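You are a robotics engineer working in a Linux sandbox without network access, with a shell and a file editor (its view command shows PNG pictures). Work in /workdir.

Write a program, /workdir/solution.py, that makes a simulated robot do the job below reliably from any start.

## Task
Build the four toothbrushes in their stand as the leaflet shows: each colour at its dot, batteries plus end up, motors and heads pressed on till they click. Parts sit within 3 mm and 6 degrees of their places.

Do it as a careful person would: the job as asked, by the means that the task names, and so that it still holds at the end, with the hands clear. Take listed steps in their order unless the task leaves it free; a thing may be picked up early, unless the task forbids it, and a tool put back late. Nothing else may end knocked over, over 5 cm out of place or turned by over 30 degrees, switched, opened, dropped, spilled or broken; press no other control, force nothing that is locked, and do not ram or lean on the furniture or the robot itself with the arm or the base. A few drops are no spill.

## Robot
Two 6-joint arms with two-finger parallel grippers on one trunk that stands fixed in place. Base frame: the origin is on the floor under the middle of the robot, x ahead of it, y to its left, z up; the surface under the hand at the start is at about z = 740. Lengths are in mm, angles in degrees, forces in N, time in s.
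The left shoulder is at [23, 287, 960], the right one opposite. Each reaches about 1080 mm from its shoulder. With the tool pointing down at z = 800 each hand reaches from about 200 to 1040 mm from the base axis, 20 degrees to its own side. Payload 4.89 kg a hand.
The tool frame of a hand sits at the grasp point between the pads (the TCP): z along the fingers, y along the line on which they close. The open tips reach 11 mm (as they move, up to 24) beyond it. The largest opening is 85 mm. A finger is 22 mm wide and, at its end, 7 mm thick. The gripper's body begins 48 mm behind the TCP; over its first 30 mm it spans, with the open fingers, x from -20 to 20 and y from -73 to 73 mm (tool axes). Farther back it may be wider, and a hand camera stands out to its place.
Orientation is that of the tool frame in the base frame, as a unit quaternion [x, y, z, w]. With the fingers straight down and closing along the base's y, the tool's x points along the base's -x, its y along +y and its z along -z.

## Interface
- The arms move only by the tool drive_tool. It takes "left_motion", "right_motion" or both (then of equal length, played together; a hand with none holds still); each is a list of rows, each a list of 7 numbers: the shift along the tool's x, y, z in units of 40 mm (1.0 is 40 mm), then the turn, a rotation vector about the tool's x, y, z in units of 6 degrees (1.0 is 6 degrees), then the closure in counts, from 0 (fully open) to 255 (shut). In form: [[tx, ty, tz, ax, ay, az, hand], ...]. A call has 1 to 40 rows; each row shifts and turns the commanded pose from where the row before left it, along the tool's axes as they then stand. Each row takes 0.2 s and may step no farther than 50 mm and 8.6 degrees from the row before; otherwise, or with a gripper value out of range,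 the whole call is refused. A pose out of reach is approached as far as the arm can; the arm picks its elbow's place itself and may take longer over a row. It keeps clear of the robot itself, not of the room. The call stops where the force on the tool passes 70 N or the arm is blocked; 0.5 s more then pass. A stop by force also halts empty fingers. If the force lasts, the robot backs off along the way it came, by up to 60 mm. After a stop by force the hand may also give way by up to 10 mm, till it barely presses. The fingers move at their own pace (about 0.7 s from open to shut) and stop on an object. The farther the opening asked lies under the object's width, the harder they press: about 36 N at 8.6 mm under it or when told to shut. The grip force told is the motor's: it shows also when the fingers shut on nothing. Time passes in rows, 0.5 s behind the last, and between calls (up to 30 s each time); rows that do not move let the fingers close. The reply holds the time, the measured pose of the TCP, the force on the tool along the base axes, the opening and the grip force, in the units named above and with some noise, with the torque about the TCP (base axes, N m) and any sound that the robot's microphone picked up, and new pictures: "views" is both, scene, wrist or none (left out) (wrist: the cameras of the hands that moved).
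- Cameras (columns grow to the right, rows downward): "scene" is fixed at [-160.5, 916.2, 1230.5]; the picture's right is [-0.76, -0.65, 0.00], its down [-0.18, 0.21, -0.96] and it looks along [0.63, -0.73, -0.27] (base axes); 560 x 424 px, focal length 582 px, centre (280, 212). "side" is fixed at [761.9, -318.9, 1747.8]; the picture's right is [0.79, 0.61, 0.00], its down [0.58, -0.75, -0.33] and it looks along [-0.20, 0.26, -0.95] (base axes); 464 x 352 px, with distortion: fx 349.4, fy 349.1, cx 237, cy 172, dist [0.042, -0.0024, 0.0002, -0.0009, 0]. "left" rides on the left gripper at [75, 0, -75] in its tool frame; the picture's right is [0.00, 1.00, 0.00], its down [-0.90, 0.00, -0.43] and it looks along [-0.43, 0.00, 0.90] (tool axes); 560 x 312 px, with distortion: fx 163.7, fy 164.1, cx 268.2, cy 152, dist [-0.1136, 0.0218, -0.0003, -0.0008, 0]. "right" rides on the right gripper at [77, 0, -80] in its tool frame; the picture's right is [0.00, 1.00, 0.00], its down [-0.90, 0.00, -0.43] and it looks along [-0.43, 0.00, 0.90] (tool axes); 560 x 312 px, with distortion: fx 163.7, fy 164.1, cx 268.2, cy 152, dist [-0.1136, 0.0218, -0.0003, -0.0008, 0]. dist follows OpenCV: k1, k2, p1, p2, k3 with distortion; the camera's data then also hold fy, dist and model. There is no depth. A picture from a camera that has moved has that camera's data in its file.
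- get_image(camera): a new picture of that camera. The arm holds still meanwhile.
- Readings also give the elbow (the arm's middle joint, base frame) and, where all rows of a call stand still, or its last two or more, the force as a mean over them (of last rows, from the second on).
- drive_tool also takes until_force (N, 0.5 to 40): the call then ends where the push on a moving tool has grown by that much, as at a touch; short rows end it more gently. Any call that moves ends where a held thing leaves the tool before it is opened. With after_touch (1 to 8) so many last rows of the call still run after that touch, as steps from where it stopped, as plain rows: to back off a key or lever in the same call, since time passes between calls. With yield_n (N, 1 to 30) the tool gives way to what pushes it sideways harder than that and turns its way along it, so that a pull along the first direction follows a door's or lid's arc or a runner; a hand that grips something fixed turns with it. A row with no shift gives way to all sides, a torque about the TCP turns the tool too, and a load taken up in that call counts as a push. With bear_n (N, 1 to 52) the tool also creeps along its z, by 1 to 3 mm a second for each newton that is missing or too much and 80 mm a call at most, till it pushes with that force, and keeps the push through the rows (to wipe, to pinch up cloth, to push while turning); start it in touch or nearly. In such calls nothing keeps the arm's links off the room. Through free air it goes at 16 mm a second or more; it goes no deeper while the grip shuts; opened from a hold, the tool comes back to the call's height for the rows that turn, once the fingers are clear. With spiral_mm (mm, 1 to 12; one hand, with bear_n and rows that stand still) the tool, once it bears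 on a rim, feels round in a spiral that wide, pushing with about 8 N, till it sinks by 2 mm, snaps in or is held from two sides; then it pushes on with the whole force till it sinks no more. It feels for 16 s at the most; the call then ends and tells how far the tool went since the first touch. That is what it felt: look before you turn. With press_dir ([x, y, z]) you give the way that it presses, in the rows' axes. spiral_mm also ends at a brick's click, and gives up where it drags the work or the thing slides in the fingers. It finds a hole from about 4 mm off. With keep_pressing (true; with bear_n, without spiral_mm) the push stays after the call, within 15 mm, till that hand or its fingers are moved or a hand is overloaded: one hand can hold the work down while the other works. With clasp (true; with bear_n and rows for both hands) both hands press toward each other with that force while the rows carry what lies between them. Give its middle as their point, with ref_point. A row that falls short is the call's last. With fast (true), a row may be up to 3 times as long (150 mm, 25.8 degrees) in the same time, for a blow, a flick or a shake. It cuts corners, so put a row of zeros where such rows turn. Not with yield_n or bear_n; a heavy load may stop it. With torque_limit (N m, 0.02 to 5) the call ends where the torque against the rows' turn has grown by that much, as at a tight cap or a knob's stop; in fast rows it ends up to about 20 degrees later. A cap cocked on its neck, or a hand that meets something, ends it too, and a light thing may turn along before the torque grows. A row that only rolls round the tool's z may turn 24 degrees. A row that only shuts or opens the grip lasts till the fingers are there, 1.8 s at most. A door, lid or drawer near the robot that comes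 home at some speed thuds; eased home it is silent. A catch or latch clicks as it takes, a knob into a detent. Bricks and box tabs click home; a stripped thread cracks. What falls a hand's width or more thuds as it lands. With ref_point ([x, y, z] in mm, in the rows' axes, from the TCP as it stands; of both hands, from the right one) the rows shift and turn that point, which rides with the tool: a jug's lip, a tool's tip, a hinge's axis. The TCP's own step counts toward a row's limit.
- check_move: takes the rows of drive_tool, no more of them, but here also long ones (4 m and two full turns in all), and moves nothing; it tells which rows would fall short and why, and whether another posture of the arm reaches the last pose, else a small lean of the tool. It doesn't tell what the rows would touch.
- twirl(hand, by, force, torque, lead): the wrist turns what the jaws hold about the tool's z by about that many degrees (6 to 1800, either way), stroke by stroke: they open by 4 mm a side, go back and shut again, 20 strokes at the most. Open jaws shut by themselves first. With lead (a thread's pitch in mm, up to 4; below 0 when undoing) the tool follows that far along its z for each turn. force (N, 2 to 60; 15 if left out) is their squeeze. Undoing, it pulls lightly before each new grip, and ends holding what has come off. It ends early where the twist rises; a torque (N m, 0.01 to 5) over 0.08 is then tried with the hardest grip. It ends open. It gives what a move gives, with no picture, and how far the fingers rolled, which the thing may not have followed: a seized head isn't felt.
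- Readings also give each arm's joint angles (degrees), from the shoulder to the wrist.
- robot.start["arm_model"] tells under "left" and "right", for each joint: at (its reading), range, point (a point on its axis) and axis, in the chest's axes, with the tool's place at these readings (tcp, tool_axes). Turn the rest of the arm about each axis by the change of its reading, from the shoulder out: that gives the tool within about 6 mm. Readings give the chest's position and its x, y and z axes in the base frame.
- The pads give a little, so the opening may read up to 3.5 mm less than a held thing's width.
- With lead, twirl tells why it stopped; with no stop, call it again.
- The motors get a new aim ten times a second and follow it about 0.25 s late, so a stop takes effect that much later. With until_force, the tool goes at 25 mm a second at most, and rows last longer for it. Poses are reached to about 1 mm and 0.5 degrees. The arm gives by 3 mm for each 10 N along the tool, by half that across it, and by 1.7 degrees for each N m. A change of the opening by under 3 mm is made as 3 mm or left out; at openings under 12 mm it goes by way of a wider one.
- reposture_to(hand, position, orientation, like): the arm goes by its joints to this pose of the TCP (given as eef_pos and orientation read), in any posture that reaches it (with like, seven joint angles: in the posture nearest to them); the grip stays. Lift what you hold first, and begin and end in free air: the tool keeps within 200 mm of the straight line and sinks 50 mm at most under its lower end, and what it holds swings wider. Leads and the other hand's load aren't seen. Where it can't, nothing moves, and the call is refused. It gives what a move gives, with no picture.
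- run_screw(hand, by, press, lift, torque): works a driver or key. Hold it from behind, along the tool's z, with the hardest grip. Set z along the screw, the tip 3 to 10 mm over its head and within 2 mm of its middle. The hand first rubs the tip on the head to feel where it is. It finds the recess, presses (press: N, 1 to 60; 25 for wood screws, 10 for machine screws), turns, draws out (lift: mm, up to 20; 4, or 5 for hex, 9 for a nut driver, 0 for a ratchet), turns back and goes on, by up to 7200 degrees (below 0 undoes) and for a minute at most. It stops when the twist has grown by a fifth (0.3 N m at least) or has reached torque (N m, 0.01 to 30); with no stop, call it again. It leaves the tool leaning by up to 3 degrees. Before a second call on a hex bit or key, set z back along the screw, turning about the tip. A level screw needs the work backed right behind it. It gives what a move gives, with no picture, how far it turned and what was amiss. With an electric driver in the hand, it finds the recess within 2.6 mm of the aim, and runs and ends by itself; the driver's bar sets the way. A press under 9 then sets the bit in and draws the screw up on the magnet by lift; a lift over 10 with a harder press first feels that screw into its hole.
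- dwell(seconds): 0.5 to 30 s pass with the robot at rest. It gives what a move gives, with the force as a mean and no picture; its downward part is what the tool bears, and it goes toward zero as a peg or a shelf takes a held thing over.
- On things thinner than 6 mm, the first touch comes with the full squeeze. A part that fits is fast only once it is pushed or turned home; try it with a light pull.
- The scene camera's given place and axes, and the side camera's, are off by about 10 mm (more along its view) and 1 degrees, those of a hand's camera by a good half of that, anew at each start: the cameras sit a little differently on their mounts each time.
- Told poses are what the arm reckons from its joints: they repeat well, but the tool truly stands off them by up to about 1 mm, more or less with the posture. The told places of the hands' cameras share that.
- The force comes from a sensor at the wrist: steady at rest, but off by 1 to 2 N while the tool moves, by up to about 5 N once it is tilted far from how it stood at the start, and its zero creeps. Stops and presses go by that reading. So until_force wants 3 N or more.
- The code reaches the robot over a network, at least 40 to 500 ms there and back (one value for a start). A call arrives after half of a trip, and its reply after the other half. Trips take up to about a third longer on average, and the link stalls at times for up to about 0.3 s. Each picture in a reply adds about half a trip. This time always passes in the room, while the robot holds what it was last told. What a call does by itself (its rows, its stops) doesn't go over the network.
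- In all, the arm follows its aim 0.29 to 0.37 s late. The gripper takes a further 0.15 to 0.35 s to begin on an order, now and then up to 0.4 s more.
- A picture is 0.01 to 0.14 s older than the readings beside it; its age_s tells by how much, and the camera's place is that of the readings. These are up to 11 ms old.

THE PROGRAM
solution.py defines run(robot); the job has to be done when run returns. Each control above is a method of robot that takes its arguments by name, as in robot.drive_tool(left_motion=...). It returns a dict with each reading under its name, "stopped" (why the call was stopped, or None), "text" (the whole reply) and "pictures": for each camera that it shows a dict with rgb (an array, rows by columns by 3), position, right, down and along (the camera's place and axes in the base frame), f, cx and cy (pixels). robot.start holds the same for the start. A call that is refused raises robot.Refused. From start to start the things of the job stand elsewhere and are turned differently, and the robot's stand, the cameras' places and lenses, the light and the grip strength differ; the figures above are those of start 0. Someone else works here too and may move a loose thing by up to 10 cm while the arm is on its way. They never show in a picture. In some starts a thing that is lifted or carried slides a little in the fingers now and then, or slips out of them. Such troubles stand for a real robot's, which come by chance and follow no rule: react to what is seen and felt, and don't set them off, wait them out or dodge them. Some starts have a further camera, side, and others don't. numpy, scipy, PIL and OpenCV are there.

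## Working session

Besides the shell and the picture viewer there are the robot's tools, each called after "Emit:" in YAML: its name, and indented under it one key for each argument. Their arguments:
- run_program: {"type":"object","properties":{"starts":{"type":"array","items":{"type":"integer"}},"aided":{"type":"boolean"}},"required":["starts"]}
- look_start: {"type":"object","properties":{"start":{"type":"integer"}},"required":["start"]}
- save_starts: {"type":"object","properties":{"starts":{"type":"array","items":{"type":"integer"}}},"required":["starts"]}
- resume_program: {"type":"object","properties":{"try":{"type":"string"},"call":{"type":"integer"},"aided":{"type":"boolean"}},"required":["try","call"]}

Start 0 reads:
clock: 0.0
left_eef_pos: [540.7, 148.7, 1000.0]
left_orientation: [0.0, 1.0, 0.0, 0.0]
left_wrist_force: [0.1, 0.1, 0.0]
left_moment: [-0.02, 0.02, 0.0]
left_grip_width: 85.3
left_grasp_force: 0.1
left_joint angles: [15.4, 9.2, 0.0, 101.3, 110.5, 90.0, 15.4]
left_elbow: [124.1, 395.0, 1378.9]
right_eef_pos: [487.8, -275.8, 1103.9]
right_orientation: [0.0, 1.0, 0.0, 0.0]
right_wrist_force: [-0.1, 0.1, 0.0]
right_moment: [-0.01, -0.01, 0.0]
right_grip_width: 85.3
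right_grasp_force: 0.0
right_joint angles: [1.3, -8.0, 0.0, 103.1, 95.1, 90.0, 1.3]
right_elbow: [1.0, -413.9, 1381.0]
chest position: [-0.1, -0.2, 960.0]
chest axes: [[1.0, 0.0, 0.0], [0.0, 1.0, 0.0], [0.0, 0.0, 1.0]]
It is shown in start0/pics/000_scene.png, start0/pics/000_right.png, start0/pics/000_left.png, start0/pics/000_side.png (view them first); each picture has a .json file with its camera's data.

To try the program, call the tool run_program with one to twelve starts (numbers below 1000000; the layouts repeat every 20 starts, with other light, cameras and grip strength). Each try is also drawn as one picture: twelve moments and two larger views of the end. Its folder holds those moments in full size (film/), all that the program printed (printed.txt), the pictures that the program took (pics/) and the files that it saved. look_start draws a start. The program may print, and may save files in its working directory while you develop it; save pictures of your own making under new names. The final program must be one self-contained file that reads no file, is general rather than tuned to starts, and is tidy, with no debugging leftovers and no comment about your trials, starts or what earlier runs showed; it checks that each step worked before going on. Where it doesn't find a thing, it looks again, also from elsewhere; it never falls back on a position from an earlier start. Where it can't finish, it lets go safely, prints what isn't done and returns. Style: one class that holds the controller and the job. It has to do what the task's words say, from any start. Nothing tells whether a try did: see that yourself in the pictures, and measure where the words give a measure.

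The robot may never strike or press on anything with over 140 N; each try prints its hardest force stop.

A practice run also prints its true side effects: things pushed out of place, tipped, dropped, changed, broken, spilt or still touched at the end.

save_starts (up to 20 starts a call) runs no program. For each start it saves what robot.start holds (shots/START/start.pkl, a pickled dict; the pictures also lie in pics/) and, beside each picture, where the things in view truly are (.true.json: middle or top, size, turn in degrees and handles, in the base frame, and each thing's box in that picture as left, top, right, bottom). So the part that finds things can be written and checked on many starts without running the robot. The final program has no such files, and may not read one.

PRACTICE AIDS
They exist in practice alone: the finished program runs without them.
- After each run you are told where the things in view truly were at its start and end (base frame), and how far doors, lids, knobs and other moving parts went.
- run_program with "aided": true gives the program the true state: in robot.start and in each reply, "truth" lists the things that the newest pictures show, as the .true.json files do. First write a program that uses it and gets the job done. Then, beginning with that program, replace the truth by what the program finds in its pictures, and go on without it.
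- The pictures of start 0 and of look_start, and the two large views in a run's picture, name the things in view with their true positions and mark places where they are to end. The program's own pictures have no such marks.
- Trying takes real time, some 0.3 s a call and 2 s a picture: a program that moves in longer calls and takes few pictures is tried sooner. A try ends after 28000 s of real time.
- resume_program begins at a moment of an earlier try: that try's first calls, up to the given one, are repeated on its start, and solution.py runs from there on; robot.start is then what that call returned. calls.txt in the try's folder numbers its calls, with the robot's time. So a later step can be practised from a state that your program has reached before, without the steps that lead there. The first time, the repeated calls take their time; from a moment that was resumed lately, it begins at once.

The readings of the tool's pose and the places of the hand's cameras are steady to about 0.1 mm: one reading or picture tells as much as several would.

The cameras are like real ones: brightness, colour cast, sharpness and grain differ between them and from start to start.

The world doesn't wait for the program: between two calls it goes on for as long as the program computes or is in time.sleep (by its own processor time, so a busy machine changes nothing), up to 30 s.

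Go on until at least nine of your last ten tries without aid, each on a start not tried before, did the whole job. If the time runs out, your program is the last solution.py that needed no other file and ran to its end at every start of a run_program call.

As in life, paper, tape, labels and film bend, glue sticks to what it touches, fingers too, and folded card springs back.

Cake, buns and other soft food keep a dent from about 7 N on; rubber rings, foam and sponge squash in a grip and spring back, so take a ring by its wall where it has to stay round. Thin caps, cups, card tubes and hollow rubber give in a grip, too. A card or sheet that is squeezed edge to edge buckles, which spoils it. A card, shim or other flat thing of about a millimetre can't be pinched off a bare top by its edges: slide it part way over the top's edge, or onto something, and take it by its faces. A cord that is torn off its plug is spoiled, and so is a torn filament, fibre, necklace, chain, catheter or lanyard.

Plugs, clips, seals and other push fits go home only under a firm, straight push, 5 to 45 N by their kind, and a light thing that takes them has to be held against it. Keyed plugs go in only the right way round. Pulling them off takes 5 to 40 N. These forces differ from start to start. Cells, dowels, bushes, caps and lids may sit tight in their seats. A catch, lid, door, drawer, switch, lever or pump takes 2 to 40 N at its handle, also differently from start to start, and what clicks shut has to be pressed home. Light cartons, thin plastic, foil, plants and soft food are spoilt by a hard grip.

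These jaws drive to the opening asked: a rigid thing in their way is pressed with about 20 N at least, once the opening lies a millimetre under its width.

```bash
cd /workdir; ls -laR . | head -60; nproc; free -g; python3 -c "import cv2, scipy, numpy; print(cv2.__version__, scipy.__version__, numpy.__version__)"
```

```text
.:
total 16
drwxr-xr-x  4 agent agent 4096 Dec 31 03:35 .
drwxr-xr-x 22 root  root  4096 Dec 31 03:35 ..
drwxr-xr-x  2 agent agent 4096 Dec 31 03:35 pics
drwxr-xr-x  3 agent agent 4096 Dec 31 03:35 start0

./pics:
total 8
drwxr-xr-x 2 agent agent 4096 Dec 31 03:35 .
drwxr-xr-x 4 agent agent 4096 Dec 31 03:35 ..

./start0:
total 12
drwxr-xr-x 3 agent agent 4096 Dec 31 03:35 .
drwxr-xr-x 4 agent agent 4096 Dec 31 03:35 ..
drwxr-xr-x 2 agent agent 4096 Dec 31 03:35 pics

./start0/pics:
total 1168
drwxr-xr-x 2 agent agent   4096 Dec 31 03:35 .
drwxr-xr-x 3 agent agent   4096 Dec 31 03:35 ..
-rw-r--r-- 1 agent agent    275 Jan  1  1970 000_left.json
-rw-r--r-- 1 agent agent 285920 Jan  1  1970 000_left.png
-rw-r--r-- 1 agent agent    275 Jan  1  1970 000_right.json
-rw-r--r-- 1 agent agent 237942 Jan  1  1970 000_right.png
-rw-r--r-- 1 agent agent    197 Jan  1  1970 000_scene.json
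-rw-r--r-- 1 agent agent 386455 Jan  1  1970 000_scene.png
-rw-r--r-- 1 agent agent    270 Jan  1  1970 000_side.json
-rw-r--r-- 1 agent agent 251493 Jan  1  1970 000_side.png
2
               total        used        free      shared  buff/cache   available
Mem:               3           0           3           0           0           3
Swap:              0           0           0
4.12.0 1.16.1 2.3.5
```

View /workdir/start0/pics/000_scene.png

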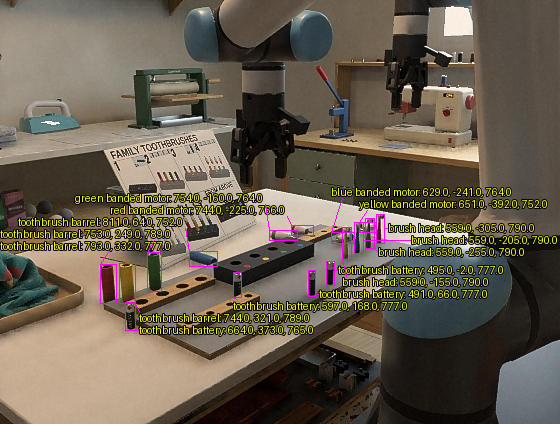

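View /workdir/start0/pics/000_right.png

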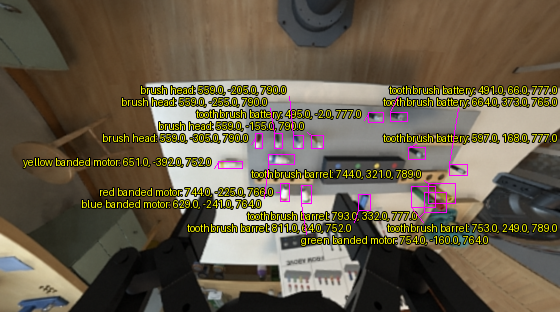

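View /workdir/start0/pics/000_left.png

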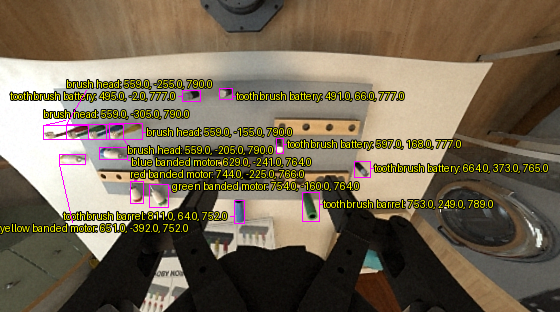

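View /workdir/start0/pics/000_side.png

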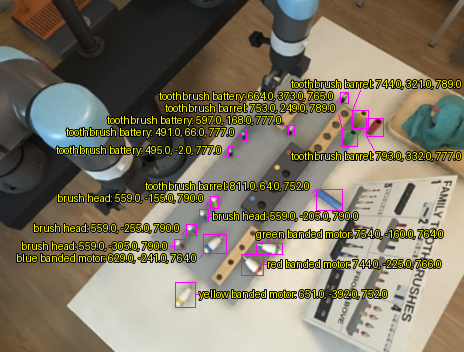

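Emit:
save_starts:
  starts: [0,1,2,3,4,5,6,7,8,9,10,11,12,13,14,15,16,17,18,19]

```text
shots/0: start.pkl, pics/000_scene.true.json, pics/000_right.true.json, pics/000_left.true.json, pics/000_side.true.json
shots/1: start.pkl, pics/000_scene.true.json, pics/000_right.true.json, pics/000_left.true.json, pics/000_side.true.json
shots/2: start.pkl, pics/000_scene.true.json, pics/000_right.true.json, pics/000_left.true.json, pics/000_side.true.json
shots/3: start.pkl, pics/000_scene.true.json, pics/000_right.true.json, pics/000_left.true.json, pics/000_side.true.json
shots/4: start.pkl, pics/000_scene.true.json, pics/000_right.true.json, pics/000_left.true.json, pics/000_side.true.json
shots/5: start.pkl, pics/000_scene.true.json, pics/000_right.true.json, pics/000_left.true.json, pics/000_side.true.json
shots/6: start.pkl, pics/000_scene.true.json, pics/000_right.true.json, pics/000_left.true.json, pics/000_side.true.json
shots/7: start.pkl, pics/000_scene.true.json, pics/000_right.true.json, pics/000_left.true.json, pics/000_side.true.json
shots/8: start.pkl, pics/000_scene.true.json, pics/000_right.true.json, pics/000_left.true.json, pics/000_side.true.json
shots/9: start.pkl, pics/000_scene.true.json, pics/000_right.true.json, pics/000_left.true.json, pics/000_side.true.json
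shots/10: start.pkl, pics/000_scene.true.json, pics/000_right.true.json, pics/000_left.true.json, pics/000_side.true.json
shots/11: start.pkl, pics/000_scene.true.json, pics/000_right.true.json, pics/000_left.true.json, pics/000_side.true.json
shots/12: start.pkl, pics/000_scene.true.json, pics/000_right.true.json, pics/000_left.true.json, pics/000_side.true.json
shots/13: start.pkl, pics/000_scene.true.json, pics/000_right.true.json, pics/000_left.true.json, pics/000_side.true.json
shots/14: start.pkl, pics/000_scene.true.json, pics/000_right.true.json, pics/000_left.true.json, pics/000_side.true.json
shots/15: start.pkl, pics/000_scene.true.json, pics/000_right.true.json, pics/000_left.true.json, pics/000_side.true.json
shots/16: start.pkl, pics/000_scene.true.json, pics/000_right.true.json, pics/000_left.true.json, pics/000_side.true.json
shots/17: start.pkl, pics/000_scene.true.json, pics/000_right.true.json, pics/000_left.true.json, pics/000_side.true.json
shots/18: start.pkl, pics/000_scene.true.json, pics/000_right.true.json, pics/000_left.true.json, pics/000_side.true.json
shots/19: start.pkl, pics/000_scene.true.json, pics/000_right.true.json, pics/000_left.true.json, pics/000_side.true.json
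```

```bash
cd /workdir; cat start0/pics/*.json; ls -R shots | head -40
```

```text
{"position": [466.2, 148.5, 1075.0], "right": [-0.0009, 1.0, -0.0012], "down": [0.9025, 0.0013, 0.4308], "along": [0.4308, -0.0007, -0.9025], "f": 163.7, "cx": 268.2, "cy": 152.0, "fy": 164.1, "dist": [-0.1136, 0.0218, -0.0003, -0.0008, 0], "model": "radial", "age_s": 0.043}{"position": [411.6, -276.3, 1183.1], "right": [-0.001, 1.0, -0.0014], "down": [0.9028, 0.0015, 0.4302], "along": [0.4302, -0.0008, -0.9028], "f": 163.7, "cx": 268.2, "cy": 152.0, "fy": 164.1, "dist": [-0.1136, 0.0218, -0.0003, -0.0008, 0], "model": "radial", "age_s": 0.046}{"position": [-160.5, 916.2, 1230.5], "right": [-0.7559, -0.6546, 0.0], "down": [-0.1788, 0.2065, -0.962], "along": [0.6297, -0.7272, -0.2732], "f": 582.5, "cx": 280.0, "cy": 212.0, "age_s": 0.072}{"position": [761.9, -318.9, 1747.8], "right": [0.79, 0.6131, 0.0], "down": [0.5795, -0.7467, -0.3265], "along": [-0.2002, 0.258, -0.9452], "f": 349.4, "cx": 237.0, "cy": 172.0, "fy": 349.1, "dist": [0.042, -0.0024, 0.0002, -0.0009, 0], "model": "radial", "age_s": 0.09}shots:
0
1
10
11
12
13
14
15
16
17
18
19
2
3
4
5
6
7
8
9

shots/0:
pics
start.pkl

shots/0/pics:
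000_left.json
000_left.png
000_left.true.json
000_right.json
000_right.png
000_right.true.json
000_scene.json
000_scene.png
000_scene.true.json
000_side.json
000_side.png
000_side.true.json
```

```bash
cd /workdir; cat shots/0/pics/000_scene.true.json; echo; python3 -c "
import pickle
d=pickle.load(open('shots/0/start.pkl','rb'))
for k,v in d.items():
    if k=='pictures':
        for c,p in v.items(): print(c,{a:(b.shape if a=='rgb' else b) for a,b in p.items()})
    else: print(k,v)
"
```

```text
{"time_s": 0.0, "things": [{"name": "toothbrush barrel", "centre": [793.0, 332.0, 777.0], "size": [24.0, 24.0, 75.0], "yaw": -97.0, "tilt": 0, "foot_top_z": [740.0, 815.0], "box": [100, 264, 116, 303]}, {"name": "toothbrush battery", "centre": [597.0, 168.0, 777.0], "size": [14.0, 14.0, 50.0], "yaw": 175.0, "tilt": 0, "foot_top_z": [752.0, 802.0], "box": [233, 272, 241, 297]}, {"name": "toothbrush barrel", "centre": [744.0, 321.0, 789.0], "size": [24.0, 24.0, 75.0], "yaw": -111.0, "tilt": 0, "foot_top_z": [752.0, 827.0], "box": [119, 263, 135, 303]}, {"name": "toothbrush battery", "centre": [495.0, -2.0, 777.0], "size": [14.0, 14.0, 50.0], "yaw": -163.0, "tilt": 0, "foot_top_z": [752.0, 802.0], "box": [326, 261, 334, 285]}, {"name": "toothbrush barrel", "centre": [753.0, 249.0, 789.0], "size": [24.0, 24.0, 75.0], "yaw": 158.0, "tilt": 0, "foot_top_z": [752.0, 827.0], "box": [147, 252, 161, 291]}, {"name": "toothbrush battery", "centre": [664.0, 373.0, 765.0], "size": [14.0, 14.0, 50.0], "yaw": 137.0, "tilt": 0, "foot_top_z": [740.0, 790.0], "box": [125, 302, 135, 330]}, {"name": "toothbrush barrel", "centre": [811.0, 64.0, 752.0], "size": [24.0, 24.0, 75.0], "yaw": 89.0, "tilt": 91, "foot_top_z": [739.0, 764.0], "box": [189, 251, 217, 266]}, {"name": "toothbrush battery", "centre":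 [491.0, 66.0, 777.0], "size": [14.0, 14.0, 50.0], "yaw": 94.0, "tilt": 0, "foot_top_z": [752.0, 802.0], "box": [308, 270, 315, 296]}, {"name": "red banded motor", "centre": [744.0, -225.0, 766.0], "size": [24.0, 24.0, 73.0], "yaw": -5.0, "tilt": 86, "foot_top_z": [751.0, 780.0], "box": [291, 225, 313, 235]}, {"name": "brush head", "centre": [559.0, -305.0, 790.0], "size": [13.0, 17.0, 76.0], "yaw": -90.0, "tilt": 0, "foot_top_z": [752.0, 827.0], "box": [376, 214, 384, 243]}, {"name": "yellow banded motor", "centre": [651.0, -392.0, 752.0], "size": [24.0, 24.0, 73.0], "yaw": 90.0, "tilt": 91, "foot_top_z": [739.0, 764.0], "box": [359, 222, 376, 232]}, {"name": "brush head", "centre": [559.0, -155.0, 790.0], "size": [13.0, 17.0, 76.0], "yaw": -90.0, "tilt": 0, "foot_top_z": [752.0, 827.0], "box": [342, 227, 351, 259]}, {"name": "green banded motor", "centre": [754.0, -160.0, 764.0], "size": [24.0, 24.0, 73.0], "yaw": 113.0, "tilt": 91, "foot_top_z": [750.0, 778.0], "box": [269, 230, 297, 240]}, {"name": "brush head", "centre": [559.0, -255.0, 790.0], "size": [13.0, 17.0, 76.0], "yaw": -90.0, "tilt": 0, "foot_top_z": [752.0, 827.0], "box": [365, 218, 374, 248]}, {"name": "blue banded motor", "centre": [629.0, -241.0, 764.0], "size": [24.0, 24.0, 73.0], "yaw": -8.0, "tilt": 91, "foot_top_z": [750.0, 778.0], "box": [331, 232, 354, 243]}, {"name": "brush head", "centre": [559.0, -205.0, 790.0], "size": [13.0, 17.0, 76.0], "yaw": -90.0, "tilt": 0, "foot_top_z": [752.0, 827.0], "box": [354, 222, 363, 253]}]}
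stopped None
text clock: 0.0
left_eef_pos: [540.7, 148.7, 1000.0]
left_orientation: [0.0, 1.0, 0.0, 0.0]
left_wrist_force: [0.1, 0.1, 0.0]
left_moment: [-0.02, 0.02, 0.0]
left_grip_width: 85.3
left_grasp_force: 0.1
left_joint angles: [15.4, 9.2, 0.0, 101.3, 110.5, 90.0, 15.4]
left_elbow: [124.1, 395.0, 1378.9]
right_eef_pos: [487.8, -275.8, 1103.9]
right_orientation: [0.0, 1.0, 0.0, 0.0]
right_wrist_force: [-0.1, 0.1, 0.0]
right_moment: [-0.01, -0.01, 0.0]
right_grip_width: 85.3
right_grasp_force: 0.0
right_joint angles: [1.3, -8.0, 0.0, 103.1, 95.1, 90.0, 1.3]
right_elbow: [1.0, -413.9, 1381.0]
chest position: [-0.1, -0.2, 960.0]
chest axes: [[1.0, 0.0, 0.0], [0.0, 1.0, 0.0], [0.0, 0.0, 1.0]]
clock 0.0
left_eef_pos [540.7, 148.7, 1000.0]
left_orientation [0.0, 1.0, 0.0, 0.0]
left_wrist_force [0.1, 0.1, 0.0]
left_moment [-0.02, 0.02, 0.0]
left_grip_width 85.3
left_grasp_force 0.1
left_joint angles [15.4, 9.2, 0.0, 101.3, 110.5, 90.0, 15.4]
left_elbow [124.1, 395.0, 1378.9]
right_eef_pos [487.8, -275.8, 1103.9]
right_orientation [0.0, 1.0, 0.0, 0.0]
right_wrist_force [-0.1, 0.1, 0.0]
right_moment [-0.01, -0.01, 0.0]
right_grip_width 85.3
right_grasp_force 0.0
right_joint angles [1.3, -8.0, 0.0, 103.1, 95.1, 90.0, 1.3]
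right_elbow [1.0, -413.9, 1381.0]
chest position [-0.1, -0.2, 960.0]
chest axes [[1.0, 0.0, 0.0], [0.0, 1.0, 0.0], [0.0, 0.0, 1.0]]
scene {'position': array([-160.5,  916.2, 1230.5]), 'right': array([-0.7559, -0.6546,  0.    ]), 'down': array([-0.1788,  0.2065, -0.962 ]), 'along': array([ 0.6297, -0.7272, -0.2732]), 'f': 582.5, 'cx': 280.0, 'cy': 212.0, 'age_s': 0.072, 'rgb': (424, 560, 3)}
right {'position': array([ 411.6, -276.3, 1183.1]), 'right': array([-0.001 ,  1.    , -0.0014]), 'down': array([0.9028, 0.0015, 0.4302]), 'along': array([ 4.302e-01, -8.000e-04, -9.028e-01]), 'f': 163.7, 'cx': 268.2, 'cy': 152.0, 'fy': 164.1, 'dist': array([-0.1136,  0.0218, -0.0003, -0.0008,  0.    ]), 'model': 'radial', 'age_s': 0.046, 'rgb': (312, 560, 3)}
left {'position': array([ 466.2,  148.5, 1075. ]), 'right': array([-9.0e-04,  1.0e+00, -1.2e-03]), 'down': array([0.9025, 0.0013, 0.4308]), 'along': array([ 4.308e-01, -7.000e-04, -9.025e-01]), 'f': 163.7, 'cx': 268.2, 'cy': 152.0, 'fy': 164.1, 'dist': array([-0.1136,  0.0218, -0.0003, -0.0008,  0.    ]), 'model': 'radial', 'age_s': 0.043, 'rgb': (312, 560, 3)}
side {'position': array([ 761.9, -318.9, 1747.8]), 'right': array([0.79  , 0.6131, 0.    ]), 'down': array([ 0.5795, -0.7467, -0.3265]), 'along': array([-0.2002,  0.258 , -0.9452]), 'f': 349.4, 'cx': 237.0, 'cy': 172.0, 'fy': 349.1, 'dist': array([ 0.042 , -0.0024,  0.0002, -0.0009,  0.    ]), 'model': 'radial', 'age_s': 0.09, 'rgb': (352, 464, 3)}
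arm_model {'left': {'at': [15.38, 9.24, 0.01, 101.28, 110.54, 90.02, 15.39], 'range': [[-170.0, 170.0], [-95.0, 112.0], [0.0, 0.0], [2.0, 164.0], [-66.0, 273.0], [-170.0, 170.0], [-175.0, 175.0]], 'point': [[60.0, 420.0, 0.0], [23.4, 286.9, 0.0], [23.4, 286.9, 0.0], [124.0, 395.1, 419.5], [477.9, 297.7, 282.0], [444.2, 175.3, 282.0], [540.7, 148.8, 182.1]], 'axis': [[0.0, 0.0, -1.0], [0.2653, 0.9642, 0.0], [0.0, 0.0, 0.0], [0.2653, 0.9642, 0.0], [-0.2653, -0.9642, 0.0], [0.9642, -0.2653, 0.0002], [-0.0003, -0.0003, 1.0]], 'slides': [False, False, False, False, False, False, False], 'tcp': [540.7, 148.9, 40.0], 'tool_axes': [[-1.0, -0.0001, -0.0003], [-0.0001, 1.0, 0.0003], [0.0003, 0.0003, -1.0]]}, 'right': {'at': [1.35, -8.01, 0.0, 103.12, 95.11, 89.98, 1.34], 'range': [[-170.0, 170.0], [-95.0, 112.0], [0.0, 0.0], [2.0, 164.0], [-66.0, 273.0], [-170.0, 170.0], [-175.0, 175.0]], 'point': [[60.0, -420.0, 0.0], [56.8, -282.0, 0.0], [56.8, -282.0, 0.0], [0.6, -414.4, 420.9], [391.0, -405.2, 386.0], [388.0, -278.3, 386.0], [488.0, -275.9, 286.0]], 'axis': [[0.0, 0.0, 1.0], [-0.0235, 0.9997, 0.0], [0.0, 0.0, 0.0], [-0.0235, 0.9997, 0.0], [0.0235, -0.9997, 0.0], [-0.9997, -0.0235, 0.0], [0.0, 0.0003, -1.0]], 'slides': [False, False, False, False, False, False, False], 'tcp': [488.0, -275.8, 143.9], 'tool_axes': [[-1.0, -0.0001, 0.0], [-0.0001, 1.0, 0.0003], [0.0, 0.0003, -1.0]]}}
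```

```bash
cd /workdir; mkdir -p v; cat > sheet.py <<'E'
import sys, cv2, numpy as np
def sheet(files, out, cols=2, scale=1.0, labels=None):
    ims=[cv2.imread(f) if isinstance(f,str) else f for f in files]
    ims=[cv2.resize(i,None,fx=scale,fy=scale,interpolation=cv2.INTER_CUBIC) for i in ims]
    h=max(i.shape[0] for i in ims); w=max(i.shape[1] for i in ims)
    rows=(len(ims)+cols-1)//cols
    S=np.zeros((rows*h,cols*w,3),np.uint8)
    for k,i in enumerate(ims):
        r,c=divmod(k,cols); S[r*h:r*h+i.shape[0],c*w:c*w+i.shape[1]]=i
        lab=labels[k] if labels else (files[k][-22:] if isinstance(files[k],str) else str(k))
        cv2.putText(S,lab,(c*w+3,r*h+14),cv2.FONT_HERSHEY_SIMPLEX,0.45,(0,255,255),1)
    cv2.imwrite(out,S)
if __name__=='__main__':
    sheet(sys.argv[4:],sys.argv[1],int(sys.argv[2]),float(sys.argv[3]))
E
python3 -c "
import cv2
i=cv2.imread('shots/0/pics/000_scene.png')[120:370,80:420]
cv2.imwrite('v/a.png',cv2.resize(i,None,fx=4,fy=4,interpolation=cv2.INTER_CUBIC))
"
python3 sheet.py v/b.png 1 2.2 shots/0/pics/000_left.png shots/0/pics/000_right.png
python3 - <<'E'
import json,glob
for s in range(20):
    T={}
    for f in glob.glob(f'/workdir/shots/{s}/pics/*.true.json'):
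        for t in json.load(open(f))['things']:
            T[(t['name'],tuple(t['centre']))]=t
    print('== start',s,len(T),[f.split('_')[-1][:-10] for f in glob.glob(f'/workdir/shots/{s}/pics/*.true.json')])
    if s<6:
      for k in sorted(T): t=T[k]; print('  ',t['name'],t['centre'],t['size'],t['yaw'],t['tilt'],t['foot_top_z'])
E
```

```text
== start 0 16 ['side', 'scene', 'right', 'left']
   blue banded motor [629.0, -241.0, 764.0] [24.0, 24.0, 73.0] -8.0 91 [750.0, 778.0]
   brush head [559.0, -305.0, 790.0] [13.0, 17.0, 76.0] -90.0 0 [752.0, 827.0]
   brush head [559.0, -255.0, 790.0] [13.0, 17.0, 76.0] -90.0 0 [752.0, 827.0]
   brush head [559.0, -205.0, 790.0] [13.0, 17.0, 76.0] -90.0 0 [752.0, 827.0]
   brush head [559.0, -155.0, 790.0] [13.0, 17.0, 76.0] -90.0 0 [752.0, 827.0]
   green banded motor [754.0, -160.0, 764.0] [24.0, 24.0, 73.0] 113.0 91 [750.0, 778.0]
   red banded motor [744.0, -225.0, 766.0] [24.0, 24.0, 73.0] -5.0 86 [751.0, 780.0]
   toothbrush barrel [744.0, 321.0, 789.0] [24.0, 24.0, 75.0] -111.0 0 [752.0, 827.0]
   toothbrush barrel [753.0, 249.0, 789.0] [24.0, 24.0, 75.0] 158.0 0 [752.0, 827.0]
   toothbrush barrel [793.0, 332.0, 777.0] [24.0, 24.0, 75.0] -97.0 0 [740.0, 815.0]
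   toothbrush barrel [811.0, 64.0, 752.0] [24.0, 24.0, 75.0] 89.0 91 [739.0, 764.0]
   toothbrush battery [491.0, 66.0, 777.0] [14.0, 14.0, 50.0] 94.0 0 [752.0, 802.0]
   toothbrush battery [495.0, -2.0, 777.0] [14.0, 14.0, 50.0] -163.0 0 [752.0, 802.0]
   toothbrush battery [597.0, 168.0, 777.0] [14.0, 14.0, 50.0] 175.0 0 [752.0, 802.0]
   toothbrush battery [664.0, 373.0, 765.0] [14.0, 14.0, 50.0] 137.0 0 [740.0, 790.0]
   yellow banded motor [651.0, -392.0, 752.0] [24.0, 24.0, 73.0] 90.0 91 [739.0, 764.0]
== start 1 16 ['side', 'scene', 'right', 'left']
   blue banded motor [843.0, -151.0, 753.0] [24.0, 24.0, 73.0] 75.0 88 [738.0, 768.0]
   brush head [609.0, -205.0, 790.0] [13.0, 17.0, 76.0] -90.0 0 [752.0, 827.0]
   brush head [609.0, -155.0, 790.0] [13.0, 17.0, 76.0] -90.0 0 [752.0, 827.0]
   brush head [609.0, -105.0, 790.0] [13.0, 17.0, 76.0] -90.0 0 [752.0, 827.0]
   brush head [609.0, -55.0, 790.0] [13.0, 17.0, 76.0] -90.0 0 [752.0, 827.0]
   green banded motor [653.0, -46.0, 764.0] [24.0, 24.0, 73.0] 117.0 91 [749.0, 779.0]
   red banded motor [695.0, -117.0, 764.0] [24.0, 24.0, 73.0] -6.0 91 [750.0, 778.0]
   toothbrush barrel [677.0, 338.0, 789.0] [24.0, 24.0, 75.0] 82.0 0 [752.0, 827.0]
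   toothbrush barrel [783.0, 216.0, 789.0] [24.0, 24.0, 75.0] 164.0 0 [752.0, 827.0]
   toothbrush barrel [836.0, 135.0, 777.0] [24.0, 24.0, 75.0] 167.0 0 [740.0, 815.0]
   toothbrush barrel [866.0, 328.0, 752.0] [24.0, 24.0, 75.0] 88.0 90 [738.0, 766.0]
   toothbrush battery [478.0, 90.0, 747.0] [14.0, 14.0, 50.0] -88.0 90 [737.0, 757.0]
   toothbrush battery [533.0, 179.0, 777.0] [14.0, 14.0, 50.0] 91.0 0 [752.0, 802.0]
   toothbrush battery [538.0, 367.0, 777.0] [14.0, 14.0, 50.0] -161.0 0 [752.0, 802.0]
   toothbrush battery [574.0, 305.0, 777.0] [14.0, 14.0, 50.0] 121.0 0 [752.0, 802.0]
   yellow banded motor [743.0, -248.0, 760.0] [24.0, 24.0, 73.0] -146.0 72 [733.0, 787.0]
== start 2 16 ['side', 'scene', 'right', 'left']
   blue banded motor [644.0, -330.0, 764.0] [24.0, 24.0, 73.0] 90.0 91 [751.0, 776.0]
   brush head [559.0, -355.0, 790.0] [13.0, 17.0, 76.0] -90.0 0 [752.0, 827.0]
   brush head [559.0, -305.0, 790.0] [13.0, 17.0, 76.0] -90.0 0 [752.0, 827.0]
   brush head [559.0, -255.0, 790.0] [13.0, 17.0, 76.0] -90.0 0 [752.0, 827.0]
   brush head [559.0, -205.0, 790.0] [13.0, 17.0, 76.0] -90.0 0 [752.0, 827.0]
   green banded motor [605.0, -228.0, 764.0] [24.0, 24.0, 73.0] 87.0 91 [751.0, 776.0]
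   red banded motor [731.0, -272.0, 766.0] [24.0, 24.0, 73.0] -14.0 85 [751.0, 782.0]
   toothbrush barrel [737.0, 50.0, 789.0] [24.0, 24.0, 75.0] -109.0 0 [752.0, 827.0]
   toothbrush barrel [747.0, 245.0, 789.0] [24.0, 24.0, 75.0] -178.0 0 [752.0, 827.0]
   toothbrush barrel [796.0, 176.0, 777.0] [24.0, 24.0, 75.0] -52.0 0 [740.0, 815.0]
   toothbrush barrel [827.0, -104.0, 752.0] [24.0, 24.0, 75.0] 88.0 91 [736.0, 767.0]
   toothbrush battery [443.0, 5.0, 747.0] [14.0, 14.0, 50.0] -89.0 90 [739.0, 755.0]
   toothbrush battery [500.0, -85.0, 777.0] [14.0, 14.0, 50.0] -124.0 0 [752.0, 802.0]
   toothbrush battery [501.0, 241.0, 777.0] [14.0, 14.0, 50.0] -122.0 0 [752.0, 802.0]
   toothbrush battery [608.0, 186.0, 777.0] [14.0, 14.0, 50.0] -105.0 0 [752.0, 802.0]
   yellow banded motor [734.0, -444.0, 752.0] [24.0, 24.0, 73.0] 100.0 91 [736.0, 768.0]
== start 3 16 ['side', 'scene', 'right', 'left']
   blue banded motor [746.0, -205.0, 794.0] [24.0, 24.0, 73.0] -90.0 0 [758.0, 831.0]
   brush head [609.0, -255.0, 790.0] [13.0, 17.0, 76.0] -90.0 0 [752.0, 827.0]
   brush head [609.0, -205.0, 790.0] [13.0, 17.0, 76.0] -90.0 0 [752.0, 827.0]
   brush head [609.0, -155.0, 790.0] [13.0, 17.0, 76.0] -90.0 0 [752.0, 827.0]
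   brush head [609.0, -105.0, 790.0] [13.0, 17.0, 76.0] -90.0 0 [752.0, 827.0]
   green banded motor [649.0, -118.0, 764.0] [24.0, 24.0, 73.0] -47.0 91 [751.0, 776.0]
   red banded motor [650.0, -171.0, 764.0] [24.0, 24.0, 73.0] -178.0 91 [751.0, 776.0]
   toothbrush barrel [693.0, 218.0, 789.0] [24.0, 24.0, 75.0] 129.0 0 [752.0, 827.0]
   toothbrush barrel [843.0, -43.0, 777.0] [24.0, 24.0, 75.0] -21.0 0 [740.0, 815.0]
   toothbrush barrel [845.0, 35.0, 777.0] [24.0, 24.0, 75.0] 46.0 0 [740.0, 815.0]
   toothbrush barrel [858.0, 101.0, 755.0] [24.0, 24.0, 75.0] 86.0 85 [735.0, 775.0]
   toothbrush battery [490.0, -76.0, 747.0] [14.0, 14.0, 50.0] 87.0 90 [737.0, 757.0]
   toothbrush battery [559.0, 434.0, 765.0] [14.0, 14.0, 50.0] 68.0 0 [740.0, 790.0]
   toothbrush battery [594.0, -61.0, 777.0] [14.0, 14.0, 50.0] 29.0 0 [752.0, 802.0]
   toothbrush battery [703.0, 455.0, 765.0] [14.0, 14.0, 50.0] 156.0 0 [740.0, 790.0]
   yellow banded motor [810.0, -240.0, 764.0] [24.0, 24.0, 73.0] 91.0 91 [751.0, 776.0]
== start 4 16 ['side', 'scene', 'right', 'left']
   blue banded motor [787.0, -234.0, 757.0] [24.0, 24.0, 73.0] 20.0 116 [730.0, 784.0]
   brush head [559.0, -305.0, 790.0] [13.0, 17.0, 76.0] -90.0 0 [752.0, 827.0]
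   brush head [559.0, -255.0, 790.0] [13.0, 17.0, 76.0] -90.0 0 [752.0, 827.0]
   brush head [559.0, -205.0, 790.0] [13.0, 17.0, 76.0] -90.0 0 [752.0, 827.0]
   brush head [559.0, -155.0, 790.0] [13.0, 17.0, 76.0] -90.0 0 [752.0, 827.0]
   green banded motor [658.0, -164.0, 764.0] [24.0, 24.0, 73.0] -179.0 91 [749.0, 779.0]
   red banded motor [736.0, -206.0, 764.0] [24.0, 24.0, 73.0] 1.0 91 [747.0, 780.0]
   toothbrush barrel [637.0, 225.0, 789.0] [24.0, 24.0, 75.0] -177.0 0 [752.0, 827.0]
   toothbrush barrel [732.0, 234.0, 789.0] [24.0, 24.0, 75.0] 32.0 0 [752.0, 827.0]
   toothbrush barrel [744.0, 174.0, 789.0] [24.0, 24.0, 75.0] -2.0 0 [752.0, 827.0]
   toothbrush barrel [749.0, -97.0, 789.0] [24.0, 24.0, 75.0] -176.0 0 [752.0, 827.0]
   toothbrush battery [480.0, -30.0, 777.0] [14.0, 14.0, 50.0] -89.0 0 [752.0, 802.0]
   toothbrush battery [499.0, 20.0, 777.0] [14.0, 14.0, 50.0] 149.0 0 [752.0, 802.0]
   toothbrush battery [539.0, -108.0, 777.0] [14.0, 14.0, 50.0] -63.0 0 [752.0, 802.0]
   toothbrush battery [787.0, 363.0, 765.0] [14.0, 14.0, 50.0] 62.0 0 [740.0, 790.0]
   yellow banded motor [631.0, -427.0, 752.0] [24.0, 24.0, 73.0] -139.0 91 [735.0, 768.0]
== start 5 16 ['side', 'scene', 'right', 'left']
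   blue banded motor [696.0, -155.0, 794.0] [24.0, 24.0, 73.0] -90.0 0 [758.0, 831.0]
   brush head [559.0, -205.0, 790.0] [13.0, 17.0, 76.0] -90.0 0 [752.0, 827.0]
   brush head [559.0, -155.0, 790.0] [13.0, 17.0, 76.0] -90.0 0 [752.0, 827.0]
   brush head [559.0, -105.0, 790.0] [13.0, 17.0, 76.0] -90.0 0 [752.0, 827.0]
   brush head [559.0, -55.0, 790.0] [13.0, 17.0, 76.0] -90.0 0 [752.0, 827.0]
   green banded motor [696.0, -55.0, 794.0] [24.0, 24.0, 73.0] -90.0 0 [758.0, 831.0]
   red banded motor [783.0, -64.0, 759.0] [24.0, 24.0, 73.0] 66.0 76 [734.0, 783.0]
   toothbrush barrel [638.0, 283.0, 789.0] [24.0, 24.0, 75.0] 143.0 0 [752.0, 827.0]
   toothbrush barrel [785.0, 45.0, 778.0] [24.0, 24.0, 75.0] 68.0 0 [740.0, 815.0]
   toothbrush barrel [816.0, 399.0, 752.0] [24.0, 24.0, 75.0] 83.0 91 [739.0, 764.0]
   toothbrush barrel [824.0, 185.0, 752.0] [24.0, 24.0, 75.0] 92.0 90 [735.0, 769.0]
   toothbrush battery [480.0, -24.0, 777.0] [14.0, 14.0, 50.0] -51.0 0 [752.0, 802.0]
   toothbrush battery [487.0, 163.0, 777.0] [14.0, 14.0, 50.0] -113.0 0 [752.0, 802.0]
   toothbrush battery [494.0, 435.0, 777.0] [14.0, 14.0, 50.0] 69.0 0 [752.0, 802.0]
   toothbrush battery [496.0, 243.0, 777.0] [14.0, 14.0, 50.0] -29.0 0 [752.0, 802.0]
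   yellow banded motor [799.0, -203.0, 753.0] [24.0, 24.0, 73.0] 118.0 88 [739.0, 767.0]
== start 6 16 ['side', 'scene', 'right', 'left']
== start 7 16 ['side', 'scene', 'right', 'left']
== start 8 16 ['side', 'scene', 'right', 'left']
== start 9 16 ['side', 'scene', 'right', 'left']
== start 10 16 ['side', 'scene', 'right', 'left']
== start 11 16 ['side', 'scene', 'right', 'left']
== start 12 16 ['side', 'scene', 'right', 'left']
== start 13 16 ['side', 'scene', 'right', 'left']
== start 14 16 ['side', 'scene', 'right', 'left']
== start 15 16 ['side', 'scene', 'right', 'left']
== start 16 16 ['side', 'scene', 'right', 'left']
== start 17 16 ['side', 'scene', 'right', 'left']
== start 18 16 ['side', 'scene', 'right', 'left']
== start 19 16 ['side', 'scene', 'right', 'left']
```

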